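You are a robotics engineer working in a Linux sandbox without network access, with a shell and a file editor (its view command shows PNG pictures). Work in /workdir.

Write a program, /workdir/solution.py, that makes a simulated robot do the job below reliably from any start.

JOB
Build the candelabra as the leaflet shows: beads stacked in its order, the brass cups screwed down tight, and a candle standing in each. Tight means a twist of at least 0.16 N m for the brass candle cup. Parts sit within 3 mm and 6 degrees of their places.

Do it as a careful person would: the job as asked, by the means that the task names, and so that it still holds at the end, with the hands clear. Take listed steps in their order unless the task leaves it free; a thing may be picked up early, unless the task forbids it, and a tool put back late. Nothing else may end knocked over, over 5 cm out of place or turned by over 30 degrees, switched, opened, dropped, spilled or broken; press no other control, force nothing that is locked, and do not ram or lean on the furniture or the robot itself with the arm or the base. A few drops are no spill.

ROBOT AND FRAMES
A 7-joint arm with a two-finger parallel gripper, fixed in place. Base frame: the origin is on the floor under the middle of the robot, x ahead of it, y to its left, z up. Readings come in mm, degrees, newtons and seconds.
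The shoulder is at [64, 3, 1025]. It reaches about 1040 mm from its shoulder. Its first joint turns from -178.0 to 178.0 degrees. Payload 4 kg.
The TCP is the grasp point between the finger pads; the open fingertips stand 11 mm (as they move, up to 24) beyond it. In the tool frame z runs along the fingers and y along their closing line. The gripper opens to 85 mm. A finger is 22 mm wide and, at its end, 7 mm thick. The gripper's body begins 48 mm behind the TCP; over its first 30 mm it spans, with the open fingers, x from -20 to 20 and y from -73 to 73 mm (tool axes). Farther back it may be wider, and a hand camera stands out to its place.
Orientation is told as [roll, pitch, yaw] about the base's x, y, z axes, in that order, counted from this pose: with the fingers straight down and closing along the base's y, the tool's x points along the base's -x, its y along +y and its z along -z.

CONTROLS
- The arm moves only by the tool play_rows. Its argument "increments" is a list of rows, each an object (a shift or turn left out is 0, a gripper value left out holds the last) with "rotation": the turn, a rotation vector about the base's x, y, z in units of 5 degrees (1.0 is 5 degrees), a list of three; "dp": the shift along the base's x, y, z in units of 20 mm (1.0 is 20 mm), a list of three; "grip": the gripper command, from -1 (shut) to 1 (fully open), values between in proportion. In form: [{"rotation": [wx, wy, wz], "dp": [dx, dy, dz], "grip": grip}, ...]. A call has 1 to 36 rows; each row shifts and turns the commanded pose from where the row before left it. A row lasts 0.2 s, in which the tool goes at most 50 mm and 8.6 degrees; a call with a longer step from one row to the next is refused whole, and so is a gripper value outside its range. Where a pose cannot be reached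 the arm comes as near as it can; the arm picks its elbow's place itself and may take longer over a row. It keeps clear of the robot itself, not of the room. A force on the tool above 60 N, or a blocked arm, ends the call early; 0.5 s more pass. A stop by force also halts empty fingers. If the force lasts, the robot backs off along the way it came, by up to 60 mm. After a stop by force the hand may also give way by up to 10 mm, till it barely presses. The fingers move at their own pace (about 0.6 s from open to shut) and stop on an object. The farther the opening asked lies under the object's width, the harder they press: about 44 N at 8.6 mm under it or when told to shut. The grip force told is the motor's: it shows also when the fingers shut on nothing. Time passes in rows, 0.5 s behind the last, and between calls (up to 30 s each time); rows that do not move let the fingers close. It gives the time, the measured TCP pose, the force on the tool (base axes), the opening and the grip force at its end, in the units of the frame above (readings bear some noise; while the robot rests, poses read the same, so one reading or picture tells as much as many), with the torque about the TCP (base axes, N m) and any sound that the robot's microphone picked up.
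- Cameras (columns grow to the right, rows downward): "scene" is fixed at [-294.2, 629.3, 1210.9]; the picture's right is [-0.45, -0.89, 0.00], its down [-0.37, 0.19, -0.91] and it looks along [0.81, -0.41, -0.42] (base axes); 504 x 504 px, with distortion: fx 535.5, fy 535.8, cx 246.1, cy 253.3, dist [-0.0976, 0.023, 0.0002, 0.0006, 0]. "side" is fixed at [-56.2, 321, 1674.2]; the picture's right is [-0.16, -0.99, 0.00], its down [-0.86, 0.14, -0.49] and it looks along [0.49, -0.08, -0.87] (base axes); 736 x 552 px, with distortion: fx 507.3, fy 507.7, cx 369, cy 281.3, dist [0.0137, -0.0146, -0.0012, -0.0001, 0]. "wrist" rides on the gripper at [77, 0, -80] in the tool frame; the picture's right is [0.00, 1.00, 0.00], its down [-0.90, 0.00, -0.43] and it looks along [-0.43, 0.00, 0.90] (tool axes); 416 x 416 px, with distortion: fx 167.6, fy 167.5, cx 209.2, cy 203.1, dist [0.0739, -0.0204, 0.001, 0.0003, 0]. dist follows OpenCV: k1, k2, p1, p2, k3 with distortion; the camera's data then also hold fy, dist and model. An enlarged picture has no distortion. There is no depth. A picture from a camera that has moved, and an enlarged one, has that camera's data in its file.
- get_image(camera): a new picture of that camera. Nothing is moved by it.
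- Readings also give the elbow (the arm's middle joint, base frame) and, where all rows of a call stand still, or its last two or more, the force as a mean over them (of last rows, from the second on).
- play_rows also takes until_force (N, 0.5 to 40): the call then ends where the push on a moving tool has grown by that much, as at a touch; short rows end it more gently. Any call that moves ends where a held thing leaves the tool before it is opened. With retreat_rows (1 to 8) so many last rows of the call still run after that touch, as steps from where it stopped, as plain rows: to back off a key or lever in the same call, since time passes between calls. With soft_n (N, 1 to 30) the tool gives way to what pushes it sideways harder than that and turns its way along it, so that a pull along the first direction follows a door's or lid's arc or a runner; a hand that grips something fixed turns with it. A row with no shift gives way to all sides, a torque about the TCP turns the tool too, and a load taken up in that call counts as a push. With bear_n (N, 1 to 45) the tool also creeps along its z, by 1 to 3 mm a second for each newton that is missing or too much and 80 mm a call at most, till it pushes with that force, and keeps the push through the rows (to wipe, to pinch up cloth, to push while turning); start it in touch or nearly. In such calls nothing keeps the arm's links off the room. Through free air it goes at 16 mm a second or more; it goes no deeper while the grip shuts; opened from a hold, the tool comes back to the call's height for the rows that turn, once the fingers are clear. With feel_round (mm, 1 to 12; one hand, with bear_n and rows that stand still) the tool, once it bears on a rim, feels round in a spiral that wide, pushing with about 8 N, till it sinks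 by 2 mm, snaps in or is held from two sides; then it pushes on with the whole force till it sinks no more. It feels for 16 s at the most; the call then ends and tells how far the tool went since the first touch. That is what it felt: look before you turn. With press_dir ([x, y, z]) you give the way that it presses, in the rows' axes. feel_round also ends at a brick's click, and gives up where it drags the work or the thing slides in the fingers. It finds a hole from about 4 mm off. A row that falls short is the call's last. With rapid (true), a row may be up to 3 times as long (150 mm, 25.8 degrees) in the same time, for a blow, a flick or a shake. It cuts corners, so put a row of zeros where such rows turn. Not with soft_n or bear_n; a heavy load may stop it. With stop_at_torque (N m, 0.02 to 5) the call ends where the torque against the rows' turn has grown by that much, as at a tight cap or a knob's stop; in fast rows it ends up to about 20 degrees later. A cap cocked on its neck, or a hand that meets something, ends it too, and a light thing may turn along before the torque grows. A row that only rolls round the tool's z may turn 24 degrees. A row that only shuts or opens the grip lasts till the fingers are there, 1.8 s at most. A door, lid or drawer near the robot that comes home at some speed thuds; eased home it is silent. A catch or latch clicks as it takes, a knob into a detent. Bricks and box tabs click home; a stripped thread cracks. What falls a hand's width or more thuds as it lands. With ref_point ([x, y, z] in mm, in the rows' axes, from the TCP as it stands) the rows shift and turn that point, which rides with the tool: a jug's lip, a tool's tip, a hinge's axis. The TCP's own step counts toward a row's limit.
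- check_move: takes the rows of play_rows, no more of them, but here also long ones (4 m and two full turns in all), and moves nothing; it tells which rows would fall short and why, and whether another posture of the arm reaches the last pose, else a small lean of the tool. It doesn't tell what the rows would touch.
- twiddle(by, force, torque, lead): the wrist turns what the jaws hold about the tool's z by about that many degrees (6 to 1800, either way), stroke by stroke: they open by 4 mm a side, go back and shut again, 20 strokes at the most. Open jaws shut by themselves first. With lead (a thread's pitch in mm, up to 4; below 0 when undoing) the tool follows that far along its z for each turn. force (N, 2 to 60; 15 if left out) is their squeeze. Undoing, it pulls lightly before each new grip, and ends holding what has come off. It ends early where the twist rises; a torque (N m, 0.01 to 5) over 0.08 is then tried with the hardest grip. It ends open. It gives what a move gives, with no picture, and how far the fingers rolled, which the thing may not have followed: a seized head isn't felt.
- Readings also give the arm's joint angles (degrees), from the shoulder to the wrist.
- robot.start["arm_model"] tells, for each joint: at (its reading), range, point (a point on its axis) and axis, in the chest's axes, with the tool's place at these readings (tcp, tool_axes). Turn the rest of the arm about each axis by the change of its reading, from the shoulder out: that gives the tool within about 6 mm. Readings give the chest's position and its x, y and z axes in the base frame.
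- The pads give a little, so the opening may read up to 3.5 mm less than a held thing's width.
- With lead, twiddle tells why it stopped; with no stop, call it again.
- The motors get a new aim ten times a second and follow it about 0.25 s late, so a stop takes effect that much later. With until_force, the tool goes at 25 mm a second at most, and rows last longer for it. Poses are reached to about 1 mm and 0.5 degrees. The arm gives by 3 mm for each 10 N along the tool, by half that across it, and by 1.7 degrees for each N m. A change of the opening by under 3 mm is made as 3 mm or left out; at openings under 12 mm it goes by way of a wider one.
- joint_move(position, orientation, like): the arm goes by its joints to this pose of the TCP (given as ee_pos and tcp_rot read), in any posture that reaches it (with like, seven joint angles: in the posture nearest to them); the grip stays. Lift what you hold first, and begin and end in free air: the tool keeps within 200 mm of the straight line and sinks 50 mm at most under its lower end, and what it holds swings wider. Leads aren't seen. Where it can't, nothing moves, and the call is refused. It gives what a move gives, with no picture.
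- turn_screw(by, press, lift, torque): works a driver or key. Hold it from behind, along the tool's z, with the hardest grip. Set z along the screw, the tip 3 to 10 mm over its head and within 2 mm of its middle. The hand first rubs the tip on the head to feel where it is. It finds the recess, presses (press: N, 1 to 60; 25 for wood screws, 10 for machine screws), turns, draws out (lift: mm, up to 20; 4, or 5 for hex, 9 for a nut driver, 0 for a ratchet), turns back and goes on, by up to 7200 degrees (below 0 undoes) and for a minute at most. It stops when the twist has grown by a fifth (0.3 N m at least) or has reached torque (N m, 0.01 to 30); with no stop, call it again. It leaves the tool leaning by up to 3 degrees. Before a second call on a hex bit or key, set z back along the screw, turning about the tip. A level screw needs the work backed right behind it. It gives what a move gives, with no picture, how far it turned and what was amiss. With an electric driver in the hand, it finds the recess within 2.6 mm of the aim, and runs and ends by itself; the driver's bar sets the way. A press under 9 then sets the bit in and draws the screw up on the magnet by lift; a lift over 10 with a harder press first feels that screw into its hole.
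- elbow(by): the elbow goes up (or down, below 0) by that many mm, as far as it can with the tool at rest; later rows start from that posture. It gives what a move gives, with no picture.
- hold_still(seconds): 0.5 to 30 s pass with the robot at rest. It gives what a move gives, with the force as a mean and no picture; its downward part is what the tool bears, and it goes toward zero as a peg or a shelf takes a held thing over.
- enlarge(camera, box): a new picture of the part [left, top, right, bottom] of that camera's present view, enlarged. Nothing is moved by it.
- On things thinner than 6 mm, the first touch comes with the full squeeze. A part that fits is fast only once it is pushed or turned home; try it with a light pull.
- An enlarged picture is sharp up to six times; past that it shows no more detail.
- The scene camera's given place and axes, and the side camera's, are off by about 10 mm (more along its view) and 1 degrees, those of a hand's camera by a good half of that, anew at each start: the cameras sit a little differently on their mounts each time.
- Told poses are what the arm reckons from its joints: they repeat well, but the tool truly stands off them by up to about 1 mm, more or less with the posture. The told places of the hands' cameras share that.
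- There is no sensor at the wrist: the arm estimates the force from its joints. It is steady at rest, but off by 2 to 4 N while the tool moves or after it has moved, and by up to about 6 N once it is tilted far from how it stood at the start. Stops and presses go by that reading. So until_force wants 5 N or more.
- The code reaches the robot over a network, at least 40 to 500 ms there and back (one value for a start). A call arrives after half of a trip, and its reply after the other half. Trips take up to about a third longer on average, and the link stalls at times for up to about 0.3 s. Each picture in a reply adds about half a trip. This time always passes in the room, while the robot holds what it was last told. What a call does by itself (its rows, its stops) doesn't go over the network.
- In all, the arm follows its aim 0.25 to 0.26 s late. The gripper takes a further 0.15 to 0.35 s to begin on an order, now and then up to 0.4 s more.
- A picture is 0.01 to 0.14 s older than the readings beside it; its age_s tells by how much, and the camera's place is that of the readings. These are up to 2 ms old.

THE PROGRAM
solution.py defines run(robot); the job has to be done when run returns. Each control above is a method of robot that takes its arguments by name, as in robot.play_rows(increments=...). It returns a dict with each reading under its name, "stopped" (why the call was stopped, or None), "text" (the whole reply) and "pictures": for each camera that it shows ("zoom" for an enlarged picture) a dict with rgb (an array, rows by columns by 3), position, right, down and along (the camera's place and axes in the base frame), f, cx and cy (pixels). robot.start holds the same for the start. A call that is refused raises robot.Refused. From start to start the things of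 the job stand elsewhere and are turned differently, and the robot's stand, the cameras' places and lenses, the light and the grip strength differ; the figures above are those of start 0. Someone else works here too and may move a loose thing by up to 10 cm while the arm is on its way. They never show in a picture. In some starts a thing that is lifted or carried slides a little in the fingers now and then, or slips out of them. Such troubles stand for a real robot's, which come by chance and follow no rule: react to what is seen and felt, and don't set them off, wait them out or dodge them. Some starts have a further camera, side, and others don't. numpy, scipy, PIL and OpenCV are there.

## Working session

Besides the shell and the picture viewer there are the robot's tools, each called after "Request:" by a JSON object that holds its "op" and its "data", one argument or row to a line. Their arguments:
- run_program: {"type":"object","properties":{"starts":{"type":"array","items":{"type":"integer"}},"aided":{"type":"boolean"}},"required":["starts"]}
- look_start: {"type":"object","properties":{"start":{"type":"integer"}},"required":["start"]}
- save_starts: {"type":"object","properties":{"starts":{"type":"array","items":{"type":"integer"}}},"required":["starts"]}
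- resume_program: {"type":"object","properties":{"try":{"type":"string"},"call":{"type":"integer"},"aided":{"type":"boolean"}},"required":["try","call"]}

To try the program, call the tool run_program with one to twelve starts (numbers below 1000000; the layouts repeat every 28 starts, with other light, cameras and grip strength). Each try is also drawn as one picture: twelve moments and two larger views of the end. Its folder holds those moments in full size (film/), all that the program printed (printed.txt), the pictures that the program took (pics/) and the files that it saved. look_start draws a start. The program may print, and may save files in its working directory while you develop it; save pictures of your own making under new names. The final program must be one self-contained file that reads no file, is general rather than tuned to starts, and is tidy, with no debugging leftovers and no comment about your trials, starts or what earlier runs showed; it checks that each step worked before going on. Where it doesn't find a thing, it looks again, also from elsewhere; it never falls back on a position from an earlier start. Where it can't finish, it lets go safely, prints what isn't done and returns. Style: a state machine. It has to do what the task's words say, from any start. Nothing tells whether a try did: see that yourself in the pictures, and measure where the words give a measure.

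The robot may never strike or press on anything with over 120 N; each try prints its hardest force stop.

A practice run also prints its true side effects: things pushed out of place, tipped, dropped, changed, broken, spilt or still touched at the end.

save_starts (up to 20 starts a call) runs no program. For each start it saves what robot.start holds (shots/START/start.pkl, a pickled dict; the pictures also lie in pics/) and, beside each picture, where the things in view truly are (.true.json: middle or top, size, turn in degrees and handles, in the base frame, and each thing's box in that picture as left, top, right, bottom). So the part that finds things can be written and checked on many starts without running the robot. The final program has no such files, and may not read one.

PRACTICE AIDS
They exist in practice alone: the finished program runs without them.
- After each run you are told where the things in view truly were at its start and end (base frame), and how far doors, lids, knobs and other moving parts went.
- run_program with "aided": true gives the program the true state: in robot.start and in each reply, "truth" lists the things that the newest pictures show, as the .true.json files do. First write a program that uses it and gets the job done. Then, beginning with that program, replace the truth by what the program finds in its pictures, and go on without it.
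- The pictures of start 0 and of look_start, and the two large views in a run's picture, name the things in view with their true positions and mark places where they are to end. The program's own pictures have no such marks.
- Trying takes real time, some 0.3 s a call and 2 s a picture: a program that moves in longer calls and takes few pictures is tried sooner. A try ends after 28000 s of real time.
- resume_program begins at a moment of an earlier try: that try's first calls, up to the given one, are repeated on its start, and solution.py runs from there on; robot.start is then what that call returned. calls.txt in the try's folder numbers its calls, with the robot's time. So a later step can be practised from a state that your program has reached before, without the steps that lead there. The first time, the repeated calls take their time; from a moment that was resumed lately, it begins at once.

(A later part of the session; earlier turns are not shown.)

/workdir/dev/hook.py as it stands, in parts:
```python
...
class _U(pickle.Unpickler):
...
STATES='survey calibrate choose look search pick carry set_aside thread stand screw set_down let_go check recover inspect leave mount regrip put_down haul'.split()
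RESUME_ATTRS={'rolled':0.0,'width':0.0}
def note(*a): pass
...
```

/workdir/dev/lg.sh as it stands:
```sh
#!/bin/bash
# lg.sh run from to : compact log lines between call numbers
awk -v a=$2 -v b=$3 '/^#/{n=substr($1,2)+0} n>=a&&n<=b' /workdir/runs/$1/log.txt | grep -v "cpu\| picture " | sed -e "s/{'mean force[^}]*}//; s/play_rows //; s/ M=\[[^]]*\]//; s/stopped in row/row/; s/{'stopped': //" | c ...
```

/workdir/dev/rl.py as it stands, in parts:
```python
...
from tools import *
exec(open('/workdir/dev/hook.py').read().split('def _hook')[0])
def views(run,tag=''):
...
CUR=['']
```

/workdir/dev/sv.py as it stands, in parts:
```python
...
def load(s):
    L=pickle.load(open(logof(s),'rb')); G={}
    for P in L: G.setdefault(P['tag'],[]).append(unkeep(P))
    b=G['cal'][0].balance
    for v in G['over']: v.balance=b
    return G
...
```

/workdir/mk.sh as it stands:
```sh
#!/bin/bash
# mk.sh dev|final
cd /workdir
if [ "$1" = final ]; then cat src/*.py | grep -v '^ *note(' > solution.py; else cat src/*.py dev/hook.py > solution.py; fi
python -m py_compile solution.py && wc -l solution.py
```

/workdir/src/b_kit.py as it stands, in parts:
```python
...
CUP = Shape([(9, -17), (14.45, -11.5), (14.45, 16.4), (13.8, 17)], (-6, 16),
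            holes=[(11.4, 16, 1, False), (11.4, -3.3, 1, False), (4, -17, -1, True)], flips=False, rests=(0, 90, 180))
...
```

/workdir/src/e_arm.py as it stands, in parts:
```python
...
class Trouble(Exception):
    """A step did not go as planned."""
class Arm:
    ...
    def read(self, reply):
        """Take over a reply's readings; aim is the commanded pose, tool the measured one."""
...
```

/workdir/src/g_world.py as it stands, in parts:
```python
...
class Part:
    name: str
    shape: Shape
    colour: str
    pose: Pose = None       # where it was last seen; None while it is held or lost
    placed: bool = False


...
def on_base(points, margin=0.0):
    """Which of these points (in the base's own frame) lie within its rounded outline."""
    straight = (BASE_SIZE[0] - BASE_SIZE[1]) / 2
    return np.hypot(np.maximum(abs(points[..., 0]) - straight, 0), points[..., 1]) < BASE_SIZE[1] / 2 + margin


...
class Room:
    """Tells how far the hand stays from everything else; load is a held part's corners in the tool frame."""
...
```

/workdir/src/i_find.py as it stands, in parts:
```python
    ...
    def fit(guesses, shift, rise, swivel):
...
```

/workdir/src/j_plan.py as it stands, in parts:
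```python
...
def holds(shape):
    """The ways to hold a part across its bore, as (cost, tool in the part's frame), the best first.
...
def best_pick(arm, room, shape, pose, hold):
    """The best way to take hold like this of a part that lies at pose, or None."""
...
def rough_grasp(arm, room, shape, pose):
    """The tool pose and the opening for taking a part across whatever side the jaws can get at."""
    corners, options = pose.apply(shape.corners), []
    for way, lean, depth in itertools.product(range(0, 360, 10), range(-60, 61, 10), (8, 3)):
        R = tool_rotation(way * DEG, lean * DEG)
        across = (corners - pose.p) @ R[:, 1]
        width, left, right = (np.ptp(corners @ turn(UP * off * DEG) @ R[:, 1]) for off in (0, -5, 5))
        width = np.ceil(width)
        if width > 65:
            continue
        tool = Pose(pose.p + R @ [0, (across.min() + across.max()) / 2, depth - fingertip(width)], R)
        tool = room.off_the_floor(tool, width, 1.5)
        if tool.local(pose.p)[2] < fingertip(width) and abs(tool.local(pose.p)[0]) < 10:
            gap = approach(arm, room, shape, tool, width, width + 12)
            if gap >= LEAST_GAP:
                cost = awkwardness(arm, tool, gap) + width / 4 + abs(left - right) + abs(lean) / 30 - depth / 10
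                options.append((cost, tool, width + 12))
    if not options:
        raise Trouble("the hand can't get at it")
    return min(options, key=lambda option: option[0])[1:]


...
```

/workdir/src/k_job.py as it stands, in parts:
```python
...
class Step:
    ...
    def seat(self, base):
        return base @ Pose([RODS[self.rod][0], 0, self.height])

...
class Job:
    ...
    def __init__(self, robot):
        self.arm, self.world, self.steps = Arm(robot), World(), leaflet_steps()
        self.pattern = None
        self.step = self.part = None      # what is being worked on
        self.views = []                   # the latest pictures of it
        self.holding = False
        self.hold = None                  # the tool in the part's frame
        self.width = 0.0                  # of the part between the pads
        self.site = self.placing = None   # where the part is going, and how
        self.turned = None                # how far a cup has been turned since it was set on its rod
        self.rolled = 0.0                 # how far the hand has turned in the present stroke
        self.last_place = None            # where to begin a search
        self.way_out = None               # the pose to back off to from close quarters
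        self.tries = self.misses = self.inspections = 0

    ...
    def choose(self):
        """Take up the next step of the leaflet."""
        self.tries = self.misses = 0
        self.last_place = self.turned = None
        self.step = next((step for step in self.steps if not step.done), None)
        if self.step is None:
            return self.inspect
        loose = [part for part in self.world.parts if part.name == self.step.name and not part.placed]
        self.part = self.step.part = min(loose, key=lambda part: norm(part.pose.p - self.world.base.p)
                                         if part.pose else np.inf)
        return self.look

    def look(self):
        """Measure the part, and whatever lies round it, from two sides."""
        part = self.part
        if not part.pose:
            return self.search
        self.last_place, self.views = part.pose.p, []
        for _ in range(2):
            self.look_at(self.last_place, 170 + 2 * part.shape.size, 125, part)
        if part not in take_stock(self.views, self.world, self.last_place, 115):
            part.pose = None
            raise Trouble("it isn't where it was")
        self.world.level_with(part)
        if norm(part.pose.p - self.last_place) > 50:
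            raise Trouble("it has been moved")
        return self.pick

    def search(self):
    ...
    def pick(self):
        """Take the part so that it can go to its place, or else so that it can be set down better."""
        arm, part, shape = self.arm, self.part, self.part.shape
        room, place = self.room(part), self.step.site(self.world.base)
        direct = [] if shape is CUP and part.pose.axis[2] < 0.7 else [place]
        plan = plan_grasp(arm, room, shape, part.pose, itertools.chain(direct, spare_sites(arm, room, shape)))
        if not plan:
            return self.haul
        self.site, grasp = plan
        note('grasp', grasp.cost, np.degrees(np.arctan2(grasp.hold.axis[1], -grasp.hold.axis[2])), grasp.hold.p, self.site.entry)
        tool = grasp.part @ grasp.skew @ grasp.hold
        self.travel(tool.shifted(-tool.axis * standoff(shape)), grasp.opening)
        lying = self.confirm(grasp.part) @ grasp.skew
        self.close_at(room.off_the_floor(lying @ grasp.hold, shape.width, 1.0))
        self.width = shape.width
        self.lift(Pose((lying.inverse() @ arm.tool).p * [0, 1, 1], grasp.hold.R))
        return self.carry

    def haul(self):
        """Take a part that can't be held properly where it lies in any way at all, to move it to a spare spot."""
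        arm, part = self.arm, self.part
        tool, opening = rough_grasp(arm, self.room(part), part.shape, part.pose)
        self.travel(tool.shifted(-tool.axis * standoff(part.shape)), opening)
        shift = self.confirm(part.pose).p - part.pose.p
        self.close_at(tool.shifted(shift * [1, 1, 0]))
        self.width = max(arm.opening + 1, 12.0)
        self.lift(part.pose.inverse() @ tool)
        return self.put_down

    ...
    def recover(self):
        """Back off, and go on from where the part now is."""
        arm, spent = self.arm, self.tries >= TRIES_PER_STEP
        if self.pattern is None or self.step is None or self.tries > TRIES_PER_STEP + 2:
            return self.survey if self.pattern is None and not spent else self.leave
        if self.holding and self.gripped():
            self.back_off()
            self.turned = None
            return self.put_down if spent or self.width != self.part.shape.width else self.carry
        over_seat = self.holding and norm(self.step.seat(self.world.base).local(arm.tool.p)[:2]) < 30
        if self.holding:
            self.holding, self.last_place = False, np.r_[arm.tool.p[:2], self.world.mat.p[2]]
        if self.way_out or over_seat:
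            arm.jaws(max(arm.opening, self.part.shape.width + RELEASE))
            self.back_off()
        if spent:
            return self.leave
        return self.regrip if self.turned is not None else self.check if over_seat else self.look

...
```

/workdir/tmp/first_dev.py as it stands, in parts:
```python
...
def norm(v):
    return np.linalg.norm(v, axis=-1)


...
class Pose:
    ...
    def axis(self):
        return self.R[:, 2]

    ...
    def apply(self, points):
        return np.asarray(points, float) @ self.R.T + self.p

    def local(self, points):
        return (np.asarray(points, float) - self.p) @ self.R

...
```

```bash
cd /workdir; ls runs/031_start48 runs/031_start48/film; cat runs/031_start48/printed.txt | head -40; cat src/i_find.py
```

```text
runs/031_start48:
calls.txt
film
film.png
log.txt
pics
printed.txt
s
solution.py
v

runs/031_start48/film:
00_0s.png
01_26s.png
02_86s.png
03_119s.png
04_155s.png
05_196s.png
06_266s.png
07_329s.png
08_410s.png
09_507s.png
10_724s.png
11_922s.png
done: teal cone on the short rod
done: purple hexagon on the tall rod
done: red cone on the medium rod
done: yellow ball on the short rod
done: pink ball on the tall rod
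done: yellow cube on the medium rod
done: red disc on the short rod
done: green cube on the tall rod
done: blue disc on the medium rod
done: orange disc on the tall rod
done: white hexagon on the medium rod
done: blue ball on the tall rod
[292] haul, cup on the short rod: the hand can't get at it
[296] haul, cup on the short rod: the hand can't get at it
[300] haul, cup on the short rod: the hand can't get at it
[304] haul, cup on the short rod: the hand can't get at it
[308] haul, cup on the short rod: the hand can't get at it
[312] haul, cup on the short rod: the hand can't get at it
[316] haul, cup on the short rod: the hand can't get at it
[320] haul, cup on the short rod: the hand can't get at it
[324] haul, cup on the short rod: the hand can't get at it
[328] haul, cup on the short rod: the hand can't get at it
[332] haul, cup on the short rod: the hand can't get at it
[336] haul, cup on the short rod: the hand can't get at it
Not done: cup on the short rod, cup on the medium rod, cup on the tall rod, candle on the short rod, candle on the medium rod, candle on the tall rod
t 921.6 calls 337 cpu 420


# ----------------------------------------------------------------------------- finding things

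def find_mat(views, shoulder):
    """The mat's rough pose, from an overview."""
    chart = Chart(Pose([shoulder[0] + 440, shoulder[1], clutter_height(views, shoulder) - 12]), 800, 6.0)
    mat, contrast = chart.best_rectangle(chart.blend(views, matness)[0], MAT_SIZE, 25, np.arange(0, 180, 3) * DEG)
    if contrast < 0.2:
        raise Trouble("the mat isn't seen")
    return mat @ Pose(R=turn(UP * np.pi * (mat.R[:, 1] @ (mat.p - shoulder) < 0)))


def find_base(views, mat):
    """The base's rough pose, from its speckles."""
    chart = Chart(mat.shifted(UP * BASE_HEIGHT), 520, 4.0)
    base, contrast = chart.best_rectangle(chart.blend(views, speckle)[0], (290, BASE_SIZE[1]), 20,
                                          np.arange(0, 180, 4) * DEG)
    if contrast < 0.12:
        raise Trouble("the base isn't seen")
    return base


def fit_mat(views, rough):
    chart = Chart(rough, 480, 2.0)
    return chart.best_rectangle(chart.blend(views, matness)[0], MAT_SIZE, 8, np.arange(-9, 9.1, 0.3) * DEG, 8)[0]


def find_leaflet(views, mat):
    """The pose of the leaflet, which leans back behind the mat, from its print as pairs of views see it."""
    def standing(x, y, yaw):
        return (mat @ Pose([x, y, -MAT_THICKNESS], turn(UP * yaw) @ turn(X_AXIS * LEAFLET_LEAN))
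                @ Pose([0, LEAFLET_SIZE[1] / 2, 0]))

    chart = Chart(standing(0, MAT_SIZE[1] / 2 + 80, 0), 420, 1.5)
    found = [(view, features(image, seen & (chart.points[..., 2] > mat.p[2] - 20)))
             for view in views for image, seen in [laid_on(chart, view)]]
    points = [np.zeros((0, 3))]
    for (a, in_a), (b, in_b) in itertools.combinations(found, 2):
        if norm(a.pose.p - b.pose.p) > 100:
            i, j = flat_matches(in_a, in_b, 1.5)
            crossed, gap = crossing(a.pose.p, chart.point(in_a[0][i]) - a.pose.p,
                                    b.pose.p, chart.point(in_b[0][j]) - b.pose.p)
            points.append(mat.local(crossed[gap < 2]))
    x, y, z = np.concatenate(points).T
    foot = y - (z + MAT_THICKNESS) / np.tan(LEAFLET_LEAN)
    x, foot = (values[(z > 10) & (z < 300) & (foot > MAT_SIZE[1] / 2 - 30)] for values in (x, foot))
    if len(x) < 30:
        raise Trouble("the leaflet isn't seen")
    middle = np.mean(np.percentile(x, [2, 98]))
    y, slope = least_squares(lambda line: line[0] + line[1] * (x - middle) - foot, [np.median(foot), 0],
                             loss="cauchy", f_scale=2.0).x
    return standing(middle, y, np.arctan(slope))


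def rest_guesses(shape, point, world):
    """The poses in which a part may lie with its centre at about this point; it may lean on an edge."""
    spins = np.arange(3) * 2 * np.pi / 3 / shape.sides if shape.sides else [0.0]
    turns = [turn(UP * spin) for spin in spins]
    turns += [turn(25 * DEG * heading(way)) @ R for way in np.arange(4) * np.pi / 2 for R in turns]
    for tilt in shape.rests[1:]:
        ways = [0] if tilt == 180 else np.arange(0, 180 if shape.flips else 360, 15 if shape is CANDLE else 30)
        turns += [turn(UP * way * DEG) @ turn(Y_AXIS * tilt * DEG) for way in ways]
    ground = world.ground(point)
    return [Pose([*point[:2], ground - (shape.corners @ R[2]).min()], R) for R in turns]


def behind_hand(view, points):
    """Which of these points a finger hides from the camera."""
    eye, local = view.tool.local(view.pose.p), view.tool.local(points)
    low, high = hand_boxes(view.opening)[:, :8]
    with np.errstate(divide="ignore", invalid="ignore"):
        a, b = ((side - eye) / (local - eye)[:, None] for side in (low, high))
    enter, leave = np.minimum(a, b).max(-1), np.maximum(a, b).min(-1)
    return ((enter < leave) & (enter < 1.0) & (leave > 0)).any(1)


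def showing(views, point):
    """The views that show this point about as sharply as the best of them."""
    views = [view for view in views if view.sees(view.project(point)[None, None])[0, 0]]
    sharpest = max((view.scale_at(point) for view in views), default=0)
    return [view for view in views if view.scale_at(point) > 0.62 * sharpest]


def find_rack(views, world, centre, radius):
    """The candle rack's pose, if the views show the whole of it within radius of centre."""
    chart = Chart(Pose([*centre[:2], world.mat.p[2] + RACK_HEIGHT], world.mat.R), radius + 100, 2.0)
    image = chart.blend(views, lambda view: view.likeness("wood"))[0]
    rough, contrast = chart.best_rectangle(image, RACK_SIZE, 12, np.arange(0, 180, 6) * DEG)
    if contrast < 0.5:
        return None
    chart = Chart(rough, 130, 1.0)
    image = chart.blend(showing(views, rough.p), lambda view: view.likeness("wood"))[0]
    rack, contrast = chart.best_rectangle(image, RACK_SIZE, 6, np.arange(-4, 4.1, 0.5) * DEG, 6)
    return rack if contrast > 0.55 else None


def clues(shape, colour, views, world, centre, radius):
    """For each place within radius where the part's colour shows, the poses in which it might be there."""
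    chart = Chart(Pose(centre, world.mat.R), radius + 60, 3.0)
    chart.points[..., 2] = world.ground(chart.points) + (20 if colour == "white" else 13)
    beside = abs(world.mat.local(chart.points)[..., :2]) - np.array(MAT_SIZE) / 2
    in_leaflet = world.leaflet.local(chart.points)
    tint = "brass" if shape is CUP else colour
    image, seen = chart.blend(views, paleness if colour == "white" else lambda view: view.likeness(tint))
    allowed = ((norm((chart.points - centre)[..., :2]) < radius) & (beside < 170).all(-1) & (seen > 0)
               & ((in_leaflet[..., 2] > 0) | (abs(in_leaflet[..., 0]) > LEAFLET_SIZE[0] / 2)))
    plain = allowed & ~on_base(world.base.local(chart.points), 8)
    spots = chart.spots(image, 17, plain, 0.12, 10 if shape is CUP else 5)
    spots += chart.spots(image, 17, allowed & ~plain, 0.25, 2)
    if colour == "white":
        spots += chart.spots(image, 5, plain, 0.25, 5)
    if shape is CANDLE:
        upright = chart.column(views, colour, world.mat.p[2] - centre[2] + np.array([35, 55, 75, 95]))
        spots += chart.spots(upright, 11, plain, 0.2, 4)
    guesses = [rest_guesses(shape, spot, world) for spot in spots]
    if shape is CANDLE and world.rack:
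        guesses += [[hole] for hole in world.rack_places() if norm((hole.p - centre)[:2]) < radius]
    return guesses


def fit_loose(shape, colour, guesses, views, world):
    """The best fit from these guesses, if it is good and the part rests on something."""
    def hidden(view, points):
        return behind_hand(view, points) | world.in_rack(points)

    views = showing(views, guesses[0].p)
    if not views:
        return None
    fit = best_fit(shape, colour, guesses, views, lambda guess: stiffness(guess, 100, 1.0, 1, 10), hidden)
    corners = fit.pose.apply(shape.corners)
    good = fit.support > 0.4 and fit.score > (25 if colour == "white" else 0)
    return fit if good and -8 < (corners[:, 2] - world.ground(corners)).min() < 12 else None


def take_stock(views, world, centre, radius):
    """Bring the loose parts' poses up to date from these views; returns the parts that were seen."""
    loose = [part for part in world.parts if not part.placed]
    world.rack = find_rack(views, world, centre, radius) or world.rack
    found = [(shape, colour, fit_loose(shape, colour, guesses, views, world))
             for shape, colour in dict.fromkeys((part.shape, part.colour) for part in loose)
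             for guesses in clues(shape, colour, views, world, centre, radius)]
    seen = []
    for shape, colour, fit in sorted((entry for entry in found if entry[2]), key=lambda entry: -entry[2].score):
        others = seen + [part for part in world.parts if part.placed]
        kin = [part for part in loose if (part.shape, part.colour) == (shape, colour) and part not in seen]
        if kin and not any(overlap(shape, fit.pose, other) for other in others):
            part = min(kin, key=lambda part: norm(part.pose.p - fit.pose.p) if part.pose else 25.0)
            if not part.pose or norm(part.pose.p - fit.pose.p) < (150 if fit.support > 0.6 else 25):
                part.pose = fit.pose
                note('stock', part.name, fit.support, fit.score, fit.pose.p, fit.pose.axis)
                seen.append(part)
    return seen


def overlap(shape, pose, other):
    """Whether a shape at this pose would be where the other part is."""
    cores = [p.apply(spaced(0.7 * s.bottom, 0.7 * s.top, 4.0)[:, None] * UP)
             for s, p in ((shape, pose), (other.shape, other.pose))]
    return norm(cores[0][:, None] - cores[1]).min() < 18


def fit_held(shape, colour, expected, view):
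    """The part between the pads, or None if it isn't seen there.

    One picture tells little along its line of sight, so the simplest account that fits is taken:
    the part sits as expected, it has slid up or down, it has shifted any way, or it has swivelled too.
    """
    def fit(guesses, shift, rise, swivel):
        rock = swivel if shape is BALL else 0.7 * DEG
        lever = np.eye(6)
        lever[:3, 3:] = np.cross(np.eye(3), pads.p - expected.p).T
        yields = np.zeros((2, 2, 3, 3))
        yields[0, 0] = (np.outer(x, x) + np.outer(z, z)) * shift ** 2 + np.outer(y, y) * 0.3 ** 2
        yields[0, 0] += np.outer(down, down) * rise ** 2
        yields[1, 1] = np.eye(3) * rock ** 2 + np.outer(y, y) * swivel ** 2
        matrix = lever.T @ np.linalg.inv(yields.swapaxes(1, 2).reshape(6, 6)) @ lever
        matrix[3:, 3:] += 1e6 * np.outer(expected.axis, expected.axis) * (not shape.sides)
        return best_fit(shape, colour, guesses, [view], lambda guess: (guess, matrix), behind_hand,
                        4.0 if rise > 1 else 2.0)

    x, y, z = view.tool.R.T
    down = unit(y * y[2] - UP)
    pads = Pose(expected.apply(UP * np.mean(shape.grip_band)))
    shifts = [down * slide for slide in (0, 4, 8, 12, -4, -8)] + [z * 6, z * 12, x * 5, -x * 5]
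    swivelled = [pads @ Pose(R=turn(y * swivel * DEG)) @ pads.inverse() @ expected for swivel in (0, -15, 15)]
    accounts = [(1.0, fit([expected], 0.5, 0.0, 1.5 * DEG)),
                (0.85, fit([expected.shifted(shift) for shift in shifts[:6]], 0.4, 8.0, 1.5 * DEG)),
                (0.72, fit([expected.shifted(shift) for shift in shifts], 3.0, 8.0, 1.5 * DEG)),
                (0.55, fit([pose.shifted(shift) for pose in swivelled for shift in shifts], 8.0, 8.0, 20 * DEG))]
    note('held', *[x for _, f in accounts for x in (round(f.score), f.support, np.r_[view.tool.R.T @ (f.pose.p - expected.p), y @ f.pose.offset_from(expected)[3:] / DEG].round(1))])
    best = max(accounts, key=lambda account: account[0] * account[1].score)[1]
    return best if best.support > 0.3 else None


def fit_seated(shape, colour, seat, views, heights=(0,)):
    """The part's pose if the views show it on the seat's axis at about one of these heights, else None."""
    def hidden(view, points):
        in_cup = (shape is CANDLE) & (seat.local(points)[:, 2] < shape.bottom + CUP_DEPTH + 6)
        return behind_hand(view, points) | in_cup

    spins = np.array([0, 1, -1]) * 2 * np.pi / 3 / shape.sides if shape.sides else [0.0]
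    guesses = [seat @ Pose(UP * height, turn(UP * spin)) for height in heights for spin in spins]
    fit = best_fit(shape, colour, guesses, views,
                   lambda guess: stiffness(guess, 0.3, 3.0, 1 * DEG, 20 * DEG if shape.sides else 1e-3), hidden, 4.0)
    note('seated', fit.support, fit.pose.offset_from(seat) / [1, 1, 1, DEG, DEG, DEG])
    return fit.pose if fit.support > 0.35 else None


def in_place(shape, pose, seat):
    """Whether a part at this pose is within the job's tolerances of its seat."""
    local = seat.inverse() @ pose
    spin = wrap(azimuth(local.R[:, 0]), 2 * np.pi / shape.sides) if shape.sides else 0.0
    return norm(local.p) < 3 and max(angle_between(local.axis, UP), abs(spin)) < 5.5 * DEG
```

View /workdir/runs/031_start48/film/09_507s.png

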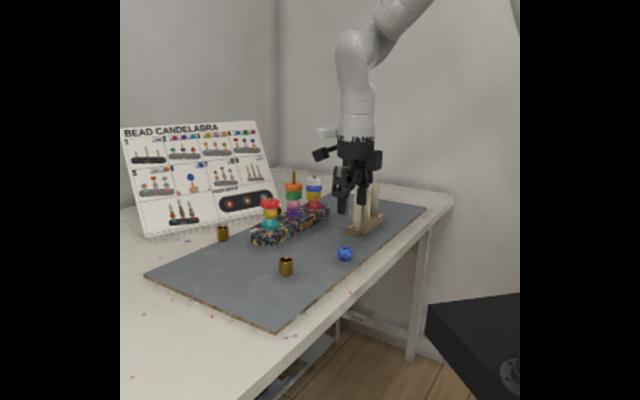

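```bash
cd /workdir; cat runs/031_start49/printed.txt | grep -v "^done" | cut -c1-120; grep -n "stock candle\|^--- \(look\|choose\|search\|pick\) candle\|!!!" runs/031_start49/log.txt | cut -c1-130 | tail -60
```

```text
[90] pick, red cone on the medium rod: it has been moved
[187] pick, red disc on the short rod: it has been moved
[194] pick, red disc on the short rod: it has been moved
[201] pick, red disc on the short rod: it has been moved
[535] look, candle on the short rod: it has been moved
[539] look, candle on the short rod: it has been moved
[543] look, candle on the short rod: it has been moved
[587] look, candle on the tall rod: it isn't where it was
The candelabra is built.
t 1293.5 calls 638 cpu 161
56:  . stock candle 0.96 54.32 [638.37  55.13 809.16] [-0. -0.  1.]
57:  . stock candle 0.98 49.17 [598.97  93.7  809.03] [-0. -0.  1.]
58:  . stock candle 0.66 42.35 [141.88 231.26 751.82] [ 1.   -0.02 -0.06]
113:  . stock candle 0.89 37.26 [599.63  94.94 808.31] [-0.01 -0.07  1.  ]
114:  . stock candle 0.98 35.09 [638.24  53.45 808.3 ] [ 0.01 -0.01  1.  ]
161:  . stock candle 0.98 72.24 [598.15  90.46 803.9 ] [-0.01 -0.    1.  ]
164:  . stock candle 1.0 42.23 [558.98 128.4  807.83] [-0.01 -0.01  1.  ]
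171:!!! it has been moved
183:  . stock candle 1.0 53.55 [637.54  55.35 807.83] [0. 0. 1.]
184:  . stock candle 0.99 43.68 [559.64 132.83 807.83] [-0. -0.  1.]
371:  . stock candle 0.87 27.71 [561.82 130.76 808.23] [-0.01 -0.01  1.  ]
379:!!! it has been moved
391:  . stock candle 1.0 41.12 [560.27 132.82 807.89] [0.01 0.01 1.  ]
399:!!! it has been moved
410:  . stock candle 0.97 46.77 [561.52 130.03 808.26] [0.   0.02 1.  ]
420:!!! it has been moved
432:  . stock candle 1.0 39.31 [560.01 132.65 807.88] [0.01 0.01 1.  ]
791:  . stock candle 0.92 45.05 [562.02 132.95 807.07] [-0.   -0.01  1.  ]
793:  . stock candle 0.92 26.32 [599.26  95.21 807.83] [ 0.01 -0.01  1.  ]
988:--- look candle on the short rod (call 531, t 1132.7)
993:  . stock candle 0.98 49.88 [640.63  54.69 806.11] [-0. -0.  1.]
994:  . stock candle 0.92 43.45 [600.94  93.4  806.27] [-0.    0.01  1.  ]
995:!!! it has been moved
999:--- look candle on the short rod (call 535, t 1137.8)
1004:  . stock candle 0.98 47.55 [639.92  54.65 806.07] [-0.    0.01  1.  ]
1005:  . stock candle 0.97 43.99 [560.13 133.79 805.87] [-0.   -0.01  1.  ]
1006:!!! it has been moved
1010:--- look candle on the short rod (call 539, t 1143.1)
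1015:  . stock candle 0.97 47.26 [640.39  54.62 805.92] [ 0. -0.  1.]
1016:  . stock candle 0.94 41.24 [600.84  93.17 806.16] [-0.    0.01  1.  ]
1017:!!! it has been moved
1021:--- look candle on the short rod (call 543, t 1148.5)
1026:  . stock candle 0.98 44.29 [640.02  54.61 806.24] [-0.    0.01  1.  ]
1027:  . stock candle 0.89 40.02 [599.78  95.7  806.06] [ 0.01 -0.04  1.  ]
1029:--- pick candle on the short rod (call 547, t 1153.5)
1062:--- choose candle on the short rod (call 563, t 1183.9)
1064:--- look candle on the medium rod (call 563, t 1183.9)
1069:  . stock candle 0.82 31.03 [639.82  57.38 805.89] [-0.04 -0.05  1.  ]
1071:--- pick candle on the medium rod (call 567, t 1190.0)
1104:--- choose candle on the medium rod (call 583, t 1218.5)
1106:--- look candle on the tall rod (call 583, t 1218.5)
1111:!!! it isn't where it was
1115:--- look candle on the tall rod (call 587, t 1225.9)
1117:--- search candle on the tall rod (call 587, t 1225.9)
1143:  . stock candle 0.96 45.67 [559.69 133.13 807.65] [-0.   -0.01  1.  ]
1145:--- look candle on the tall rod (call 612, t 1250.5)
1150:  . stock candle 0.8 29.92 [561.33 134.95 805.6 ] [-0.03 -0.06  1.  ]
1152:--- pick candle on the tall rod (call 616, t 1258.5)
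1190:--- choose candle on the tall rod (call 635, t 1288.8)
```

```bash
cd /workdir; grep -v "^done" runs/031_start35/printed.txt | cut -c1-120;  grep -v "^done" runs/031_start44/printed.txt | cut -c1-120 | head -8; for r in 35 36 37 39 40 41; do echo $r $(grep "entered" runs/031_start$r/log.txt | awk '{print $3}'); done
```

```text
[157] thread, yellow cube on the medium rod: it stopped 3.0 mm into its way in
The candelabra is built.
t 1089.0 calls 536 cpu 126
[49] pick, teal cone on the short rod: it has been moved
[53] look, teal cone on the short rod: it has been moved
[57] look, teal cone on the short rod: it isn't where it was
[91] carry, purple hexagon on the tall rod: stopped in row 5: the held thing left the tool; the commanded pose is now th
[195] thread, yellow cube on the medium rod: it stopped 2.4 mm into its way in
[214] look, red disc on the short rod: the move fell short
[222] look, red disc on the short rod: the move fell short
[230] look, red disc on the short rod: the move fell short
35 7.51 6.6 6.49 6.92 8.04 3.02 7.01 6.78 6.43 7.21 6.85 7.33 6.58 2.03 1.27 2.01 8.91 8.54 7.96
36 6.62 7.07 6.79 6.62 7.08 6.77 7.01 7.88 6.62 6.64 6.98 7.74 2.09 1.45 1.75 8.66 7.76 8.27
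37 7.3 7.24 8.05 6.84 6.73 7.25 7.03 7.2 6.79 6.06 5.97 6.21 2.39 2.22 1.87 8.17 8.29 8.36
39 6.98 6.98 6.86 7.68 6.95 7.04 7.19 7.18 6.98 6.5 6.49 6.03 1.99 2.14 1.72 7.7 7.21 8.22
40 7.43 6.98 7.52 7.2 6.28 6.31 6.6 7.43 6.43 7.21 7.18 6.68 0.14 1.43 1.73 8.21 7.98 8.8
41 7.47 6.8 6.78 7.27 6.18 6.44 7.42 7.32 6.52 6.61 6.91 6.22 1.77 1.9 2.94 7.85 7.66 7.52
```

```bash
cd /workdir; dev/lg.sh 031_start35 143 166 260; dev/lg.sh 031_start44 183 204 260
```

```text
#144 5 t=278.7 p=[495.7, 139.8, 859.2] r=[28.8, 25.9, -162.5] F=[0.3, -0.1, -0.4] w=85.1 g=0.1 q=[67, 36, 36, 121, 45, 23, -69]  
  . stock yellow cube 1.0 94.95 [566.57  97.27 761.29] [-0.01  0.    1.  ]
  . stock red disc 0.94 80.97 [581.04 189.27 756.48] [-0.01  0.01  1.  ]
--- pick yellow cube on the medium rod (call 145, t 278.7)
  . grasp 0.89 0.0 [ 0.    0.   12.71] 69.0
#146 14 t=287.4 p=[566.2, 98.0, 824.8] r=[0.5, 0.1, -112.0] F=[-0.5, -1.8, -0.7] w=46.0 g=0.1 q=[-2, 43, -21, 90, 19, 50, 42]  
  . confirm 1.0 [566.61  97.16 761.4 ] [ 0.04 -0.11  0.1   0.18  0.52 -0.15]
#148 1 t=288.4 p=[567.4, 97.5, 825.3] r=[-0.2, 0.1, -112.1] F=[0.9, -0.9, -0.1] w=46.0 g=0.1 q=[-2, 44, -21, 89, 18, 51, 42]  
#149 13 t=291.6 p=[567.4, 97.5, 774.3] r=[-0.2, 0.1, -112.0] F=[1.8, 1.1, 0.9] w=46.0 g=0.0 q=[-1, 48, -19, 90, 20, 45, 41]  {'until_force': 9.0}
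#150 1 t=293.4 p=[567.4, 97.5, 774.0] r=[-0.2, 0.1, -112.0] F=[1.9, 0.8, 1.1] w=30.0 g=20.6 q=[-1, 48, -19, 90, 20, 45, 41]  
#151 3 t=294.6 p=[566.7, 97.6, 809.8] r=[-0.2, 0.1, -112.0] F=[0.9, -1.0, -0.9] w=30.0 g=21.0 q=[-2, 45, -20, 89, 19, 49, 42]  
--- carry yellow cube on the medium rod (call 151, t 294.6)
#152 16 t=298.7 p=[651.2, -132.0, 919.3] r=[0.4, 0.0, 179.7] F=[0.8, 0.3, -1.8] w=30.0 g=20.5 q=[-15, 46, -5, 60, 4, 74, 10]  
  . held 63 0.76 [-0.1  0.2 -0.2  0.5] 62 0.75 [ 0.   0.2 -0.4  0.4] 63 0.76 [-0.1  0.2 -0.2  0.5] 65 0.77 [ 0.1  0.2 -0.4  0.8]
  . base [ 0.1  -0.28  0.03 -0.02  0.01 -0.01]
--- thread yellow cube on the medium rod (call 154, t 298.7)
#155 2 t=300.6 p=[651.7, -132.0, 902.6] r=[0.0, -0.5, 179.7] F=[-0.2, -0.3, -1.7] w=30.0 g=20.8 q=[-15, 48, -5, 60, 4, 72, 10]  
#156 1 t=301.4 p=[653.4, -131.6, 904.0] r=[0.1, -0.5, 179.7] F=[-0.7, -0.3, -2.4] w=30.0 g=20.8 q=[-15, 48, -5, 60, 4, 73, 10]  
#157 10 t=304.1 p=[652.3, -132.0, 896.1] r=[0.1, -0.5, 179.7] F=[-0.3, -1.0, -1.0] w=30.0 g=20.6 q=[-15, 48, -5, 61, 4, 72, 10] 'row 10: the force on the tool changed by as much as was ask'} {'until_force': 6.0}
  . entered 3.02
!!! it stopped 3.0 mm into its way in
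--- recover yellow cube on the medium rod (call 157, t 304.1)
#158 1 t=304.9 p=[652.2, -131.7, 918.2] r=[-0.1, -0.1, -179.8] F=[-0.4, -0.7, -0.9] w=30.0 g=20.7 q=[-15, 47, -5, 59, 4, 74, 11]  
--- carry yellow cube on the medium rod (call 158, t 304.9)
#159 1 t=305.8 p=[652.3, -131.9, 919.5] r=[-0.1, -0.1, -179.8] F=[-0.4, -0.9, -0.6] w=30.0 g=20.2 q=[-15, 47, -5, 59, 4, 74, 11]  
  . held 66 0.77 [0.2 0.1 0.1 0.2] 65 0.76 [0.1 0.1 0.3 0.2] 66 0.77 [0.2 0.1 0.1 0.2] 66 0.77 [0.3 0.1 0.1 0.3]
  . base [ 0.06 -0.13 -0.17 -0.03  0.02 -0.02]
--- thread yellow cube on the medium rod (call 161, t 305.8)
#162 2 t=308.0 p=[651.5, -132.1, 902.3] r=[0.1, -0.6, -179.8] F=[0.3, 0.4, 0.6] w=30.0 g=20.4 q=[-15, 48, -5, 60, 4, 73, 10]  
#163 1 t=308.9 p=[653.1, -131.5, 902.8] r=[0.1, -0.5, 179.7] F=[-0.5, 0.2, -0.3] w=30.0 g=21.5 q=[-15, 48, -5, 60, 4, 73, 10]  
#164 10 t=311.5 p=[652.4, -131.7, 891.7] r=[0.1, -0.6, 179.7] F=[0.7, 0.3, 0.0] w=30.0 g=20.9 q=[-15, 48, -5, 61, 4, 71, 10]  {'until_force': 6.0}
  . entered 7.01
#165 13 t=314.7 p=[652.1, -131.5, 829.6] r=[0.1, -0.6, 179.7] F=[-2.7, -1.2, 3.6] w=30.0 g=20.5 q=[-15, 52, -4, 66, 4, 63, 10]  {'until_force': 8.0}
--- let_go yellow cube on the medium rod (call 165, t 314.7)
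#166 1 t=315.9 p=[652.6, -131.5, 829.5] r=[0.1, -0.6, -179.8] F=[0.5, -1.4, 1.5] w=41.4 g=0.1 q=[-15, 52, -4, 66, 4, 63, 10]  
  . stock yellow cube 1.0 108.14 [315.98 513.62 761.32] [-0.01 -0.    1.  ]
  . stock blue ball 0.98 62.34 [321.01 627.51 762.19] [-0.01  0.03  1.  ]
  . stock white hexagon 0.65 29.18 [368.01 406.59 764.35] [-0.07  0.08  0.99]
--- pick yellow cube on the medium rod (call 183, t 382.1)
  . grasp 0.83 0.0 [ 0.    0.   12.71] 69.0
#184 5 t=386.5 p=[315.7, 513.3, 824.5] r=[0.1, 0.5, -162.7] F=[-1.3, -0.7, -0.7] w=45.6 g=0.1 q=[51, 51, -26, 75, 23, 59, -63]  
  . confirm 1.0 [315.93 513.55 761.54] [-0.05 -0.07  0.23 -0.02 -0.08 -0.05]
#186 1 t=387.8 p=[315.7, 513.3, 824.8] r=[0.1, 0.6, -162.7] F=[-1.3, -0.6, -0.7] w=45.6 g=0.0 q=[51, 51, -26, 76, 24, 59, -63]  
#187 13 t=391.2 p=[315.7, 513.4, 774.9] r=[0.2, 0.5, -162.7] F=[0.5, -0.2, 2.2] w=45.6 g=0.1 q=[51, 54, -24, 77, 25, 53, -64]  {'until_force': 9.0}
#188 1 t=393.0 p=[315.8, 513.2, 774.7] r=[0.1, 0.5, -162.7] F=[0.3, -0.2, 2.2] w=29.9 g=32.7 q=[51, 54, -24, 77, 25, 53, -64]  
#189 3 t=394.3 p=[315.0, 513.0, 810.2] r=[0.1, 0.5, -162.7] F=[-0.3, 0.2, -2.4] w=29.9 g=33.1 q=[51, 52, -24, 76, 23, 57, -63]  
--- carry yellow cube on the medium rod (call 189, t 394.3)
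#190 17 t=398.7 p=[640.2, 259.5, 919.3] r=[-0.2, 0.0, -134.9] F=[-1.4, -0.2, -0.1] w=29.9 g=32.8 q=[13, 54, -31, 49, 25, 82, 9]  
  . held 63 0.77 [-0.1  0.3 -0.2  0.2] 65 0.77 [ 0.   0.3 -0.4  0.2] 66 0.77 [ 0.3  0.3 -0.7  0.2] 66 0.77 [ 0.1  0.3 -0.5  0.4]
  . base [ 0.02 -0.09 -0.08 -0.01 -0.01 -0.02]
--- thread yellow cube on the medium rod (call 192, t 398.7)
#193 2 t=401.1 p=[641.5, 259.9, 903.0] r=[0.2, 0.1, -135.0] F=[0.4, -0.4, 0.0] w=29.9 g=32.5 q=[13, 55, -31, 51, 26, 79, 8]  
#194 1 t=402.0 p=[641.0, 261.7, 903.7] r=[0.5, -0.4, -134.5] F=[0.0, -0.1, -0.1] w=29.9 g=32.7 q=[14, 55, -31, 50, 26, 80, 8]  
#195 10 t=404.9 p=[641.5, 261.4, 897.1] r=[0.5, -0.3, -134.5] F=[0.0, -0.2, -0.1] w=29.9 g=33.0 q=[13, 56, -31, 51, 26, 79, 8] 'row 10: the force on the tool changed by as much as was ask'} {'until_force': 6.0}
  . entered 2.37
!!! it stopped 2.4 mm into its way in
--- recover yellow cube on the medium rod (call 195, t 404.9)
#196 1 t=405.8 p=[641.0, 260.8, 918.3] r=[-0.2, -0.2, -135.0] F=[0.5, 1.0, -1.5] w=29.9 g=32.6 q=[13, 55, -31, 48, 25, 82, 9]  
--- carry yellow cube on the medium rod (call 196, t 405.8)
#197 1 t=406.8 p=[641.3, 261.4, 919.4] r=[-0.2, -0.1, -135.0] F=[-0.2, 0.6, -0.8] w=29.9 g=33.1 q=[13, 55, -31, 48, 25, 82, 9]  
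  . held 60 0.77 [0.1 0.3 0.  0.1] 60 0.78 [0.1 0.3 0.1 0.1] 64 0.77 [ 0.5  0.3 -0.4  0.1] 62 0.77 [ 0.3  0.3 -0.2  0.2]
  . base [ 0.01 -0.12 -0.19 -0.01 -0.02  0.01]
--- thread yellow cube on the medium rod (call 199, t 406.8)
#200 2 t=409.0 p=[640.9, 261.0, 903.2] r=[0.4, -0.4, -134.5] F=[-0.1, 0.7, 1.1] w=29.9 g=32.5 q=[14, 55, -30, 50, 26, 80, 9]  
#201 1 t=409.9 p=[641.7, 261.2, 903.1] r=[0.4, -0.2, -134.7] F=[-0.1, 0.5, 0.7] w=29.9 g=32.8 q=[13, 55, -30, 50, 25, 80, 9]  
#202 10 t=412.7 p=[641.4, 261.0, 892.7] r=[0.4, -0.2, -134.7] F=[0.6, 0.2, -0.1] w=29.9 g=32.5 q=[13, 56, -30, 51, 26, 78, 8]  {'until_force': 6.0}
  . entered 6.61
#203 13 t=416.0 p=[641.5, 260.7, 830.6] r=[0.4, -0.2, -134.7] F=[-0.4, -0.7, 1.1] w=29.9 g=32.4 q=[13, 59, -29, 56, 26, 70, 7]  {'until_force': 8.0}
--- let_go yellow cube on the medium rod (call 203, t 416.0)
#204 1 t=417.3 p=[641.5, 260.8, 830.7] r=[0.4, -0.2, -134.7] F=[0.0, -0.4, 1.3] w=41.1 g=0.1 q=[13, 59, -29, 56, 26, 70, 7]  
```

```bash
cd /workdir; cp -r src tmp/src_031; python - <<'E'
def sub(f,a,b,n=1):
    s=open(f).read(); assert s.count(a)==n,(f,a,s.count(a)); open(f,'w').write(s.replace(a,b))
A='src/e_arm.py'; P='src/j_plan.py'; J='src/k_job.py'; W='src/g_world.py'; F='src/i_find.py'
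sub(W,'''    placed: bool = False
''','''    trust: float = 0.0      # how much of its outline was seen there
    placed: bool = False
''')
sub(F,'''    """Bring the loose parts' poses up to date from these views; returns the parts that were seen."""
    loose =''','''    """Bring the loose parts' poses up to date from these views; returns the parts that were seen."""
    def shift(part, fit):
        """How far the part would have moved; one that was seen much less clearly, or never, may be anywhere."""
        distance = norm(part.pose.p - fit.pose.p) if part.pose else 25.0
        return min(distance, 25.0) if fit.support > part.trust + 0.2 else distance

    loose =''')
sub(F,'''            part = min(kin, key=lambda part: norm(part.pose.p - fit.pose.p) if part.pose else 25.0)
            if not part.pose or norm(part.pose.p - fit.pose.p) < (150 if fit.support > 0.6 else 25):
                part.pose = fit.pose
''','''            part = min(kin, key=lambda part: shift(part, fit))
            if shift(part, fit) <= (150 if fit.support > 0.6 else 25):
                part.pose, part.trust = fit.pose, fit.support
''')
sub(P,'''    """The tool pose and the opening for taking a part across whatever side the jaws can get at."""''',
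'''    """The tool pose and the opening for taking a part across whatever side the jaws can get at, or None."""''')
sub(P,'''    if not options:
        raise Trouble("the hand can't get at it")
    return min(options, key=lambda option: option[0])[1:]
''','''    return min(options, key=lambda option: option[0])[1:] if options else None


def hemmed_in(arm, world, part, stacks):
    """Whether a part that can be taken now couldn't be once these points, the stacks on the rods, are there."""
    def within_grasp():
        return any(best_pick(arm, room, part.shape, part.pose, hold) for _, hold in holds(part.shape))

    room = Room(world, part)
    present, room.points = room.points, np.concatenate([room.points, *stacks])
    if within_grasp():
        return False
    room.points = present
    return within_grasp() or bool(rough_grasp(arm, room, part.shape, part.pose))
''')
sub(J,'''        tool, opening = rough_grasp(arm, self.room(part), part.shape, part.pose)
''','''        grasp = rough_grasp(arm, self.room(part), part.shape, part.pose)
        if not grasp:
            raise Trouble("the hand can't get at it")
        tool, opening = grasp
''')
sub(J,'''        """Take up the next step of the leaflet."""
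        self.tries = self.misses = 0
        self.last_place = self.turned = None
        self.step = next((step for step in self.steps if not step.done), None)
        if self.step is None:
            return self.inspect
        loose = [part for part in self.world.parts if part.name == self.step.name and not part.placed]
        self.part = self.step.part = min(loose, key=lambda part: norm(part.pose.p - self.world.base.p)
                                         if part.pose else np.inf)
        return self.look
''','''        """Take up the next step of the leaflet, or first bring out a part that the stacks would hem in."""
        self.tries = self.misses = 0
        self.last_place = self.turned = self.step = None
        to_do = [step for step in self.steps if not step.done]
        if not to_do:
            return self.inspect
        loose = sorted((part for part in self.world.parts if not part.placed),
                       key=lambda part: norm(part.pose.p - self.world.base.p) if part.pose else np.inf)
        self.part = next((part for part in loose if part not in self.brought_out and self.at_risk(part)), None)
        if self.part:
            self.brought_out.add(self.part)
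        else:
            self.part = next(part for part in loose if part.name == to_do[0].name)
        self.step = next(step for step in to_do if step.name == self.part.name)
        self.step.part, self.early = self.part, self.step is not to_do[0]
        return self.look

    def at_risk(self, part):
        """Whether the stacks, with a margin round them, may be in the way of taking this part when its turn comes."""
        base = self.world.base
        if not part.pose or not on_base(base.local(part.pose.p), 150):
            return False
        last = max(k for k, step in enumerate(self.steps) if step.name == part.name)
        stacks = [step.seat(base).apply(step.shape.skin * 1.25) for step in self.steps[:last] if not step.done]
        return bool(stacks) and hemmed_in(self.arm, self.world, part, stacks)
''')
sub(J,'''            raise Trouble("it has been moved")
        return self.pick
''','''            raise Trouble("it has been moved")
        return self.choose if self.early and not self.at_risk(part) else self.pick
''')
sub(J,'direct = [] if shape is CUP and part.pose.axis[2] < 0.7 else [place]','direct = [] if self.early or shape is CUP and part.pose.axis[2] < 0.7 else [place]')
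sub(J,'''        if spent:
            return self.leave
        return self.regrip''','''        if spent:
            return self.choose if self.early else self.leave
        return self.regrip''')
sub(J,'''        self.views = []                   # the latest pictures of it
''','''        self.early = False                # it is only being brought out, ahead of its turn
        self.brought_out = set()
        self.views = []                   # the latest pictures of it
''')
sub('dev/hook.py',"RESUME_ATTRS={'rolled':0.0,'width':0.0}","RESUME_ATTRS={'rolled':0.0,'width':0.0,'early':False,'brought_out':set()}")
E
cd dev; cat > t34.py <<'E'
from rl import *
from rl import _U
for d in sorted(glob.glob('../runs/031_*')+glob.glob('../runs/021_*')):
    run=d.split('/')[-1]
    f=sorted(glob.glob(d+'/s/*_choose.pkl'))[0]; CUR[0]=d
    job=_U(open(f,'rb')).load()[0]; t=time.time()
    near=[p for p in job.world.parts if p.pose and on_base(job.world.base.local(p.pose.p),150)]
    print(run,len(near),[(p.name,job.world.base.local(p.pose.p).round(),p.pose.axis.round(1)) for p in near if job.at_risk(p)],round(time.time()-t,1),flush=True)
E
python t34.py
```

```text
021_start0 10 [] 3.1
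021_start1 10 [] 0.8
021_start10 5 [] 0.6
021_start14 8 [] 0.6
021_start15 10 [] 1.1
021_start18 5 [] 0.3
021_start19 1 [] 0.0
021_start23 8 [] 0.8
021_start24 10 [] 1.3
021_start3 6 [] 0.8
021_start5 5 [] 0.5
021_start6 7 [] 0.6
031_start30 9 [] 1.0
031_start32 4 [] 0.3
031_start35 10 [] 0.7
031_start36 9 [] 0.7
031_start37 9 [] 1.0
031_start39 9 [] 0.7
031_start40 12 [] 0.9
031_start41 8 [] 0.8
031_start44 10 [] 0.9
031_start45 6 [] 0.6
031_start48 9 [('cup', array([ 26.,  77., -15.]), array([-0., -0.,  1.]))] 28.1
031_start49 3 [] 0.3
```

```bash
cd /workdir; ./mk.sh dev
```

```text
2219 solution.py
```

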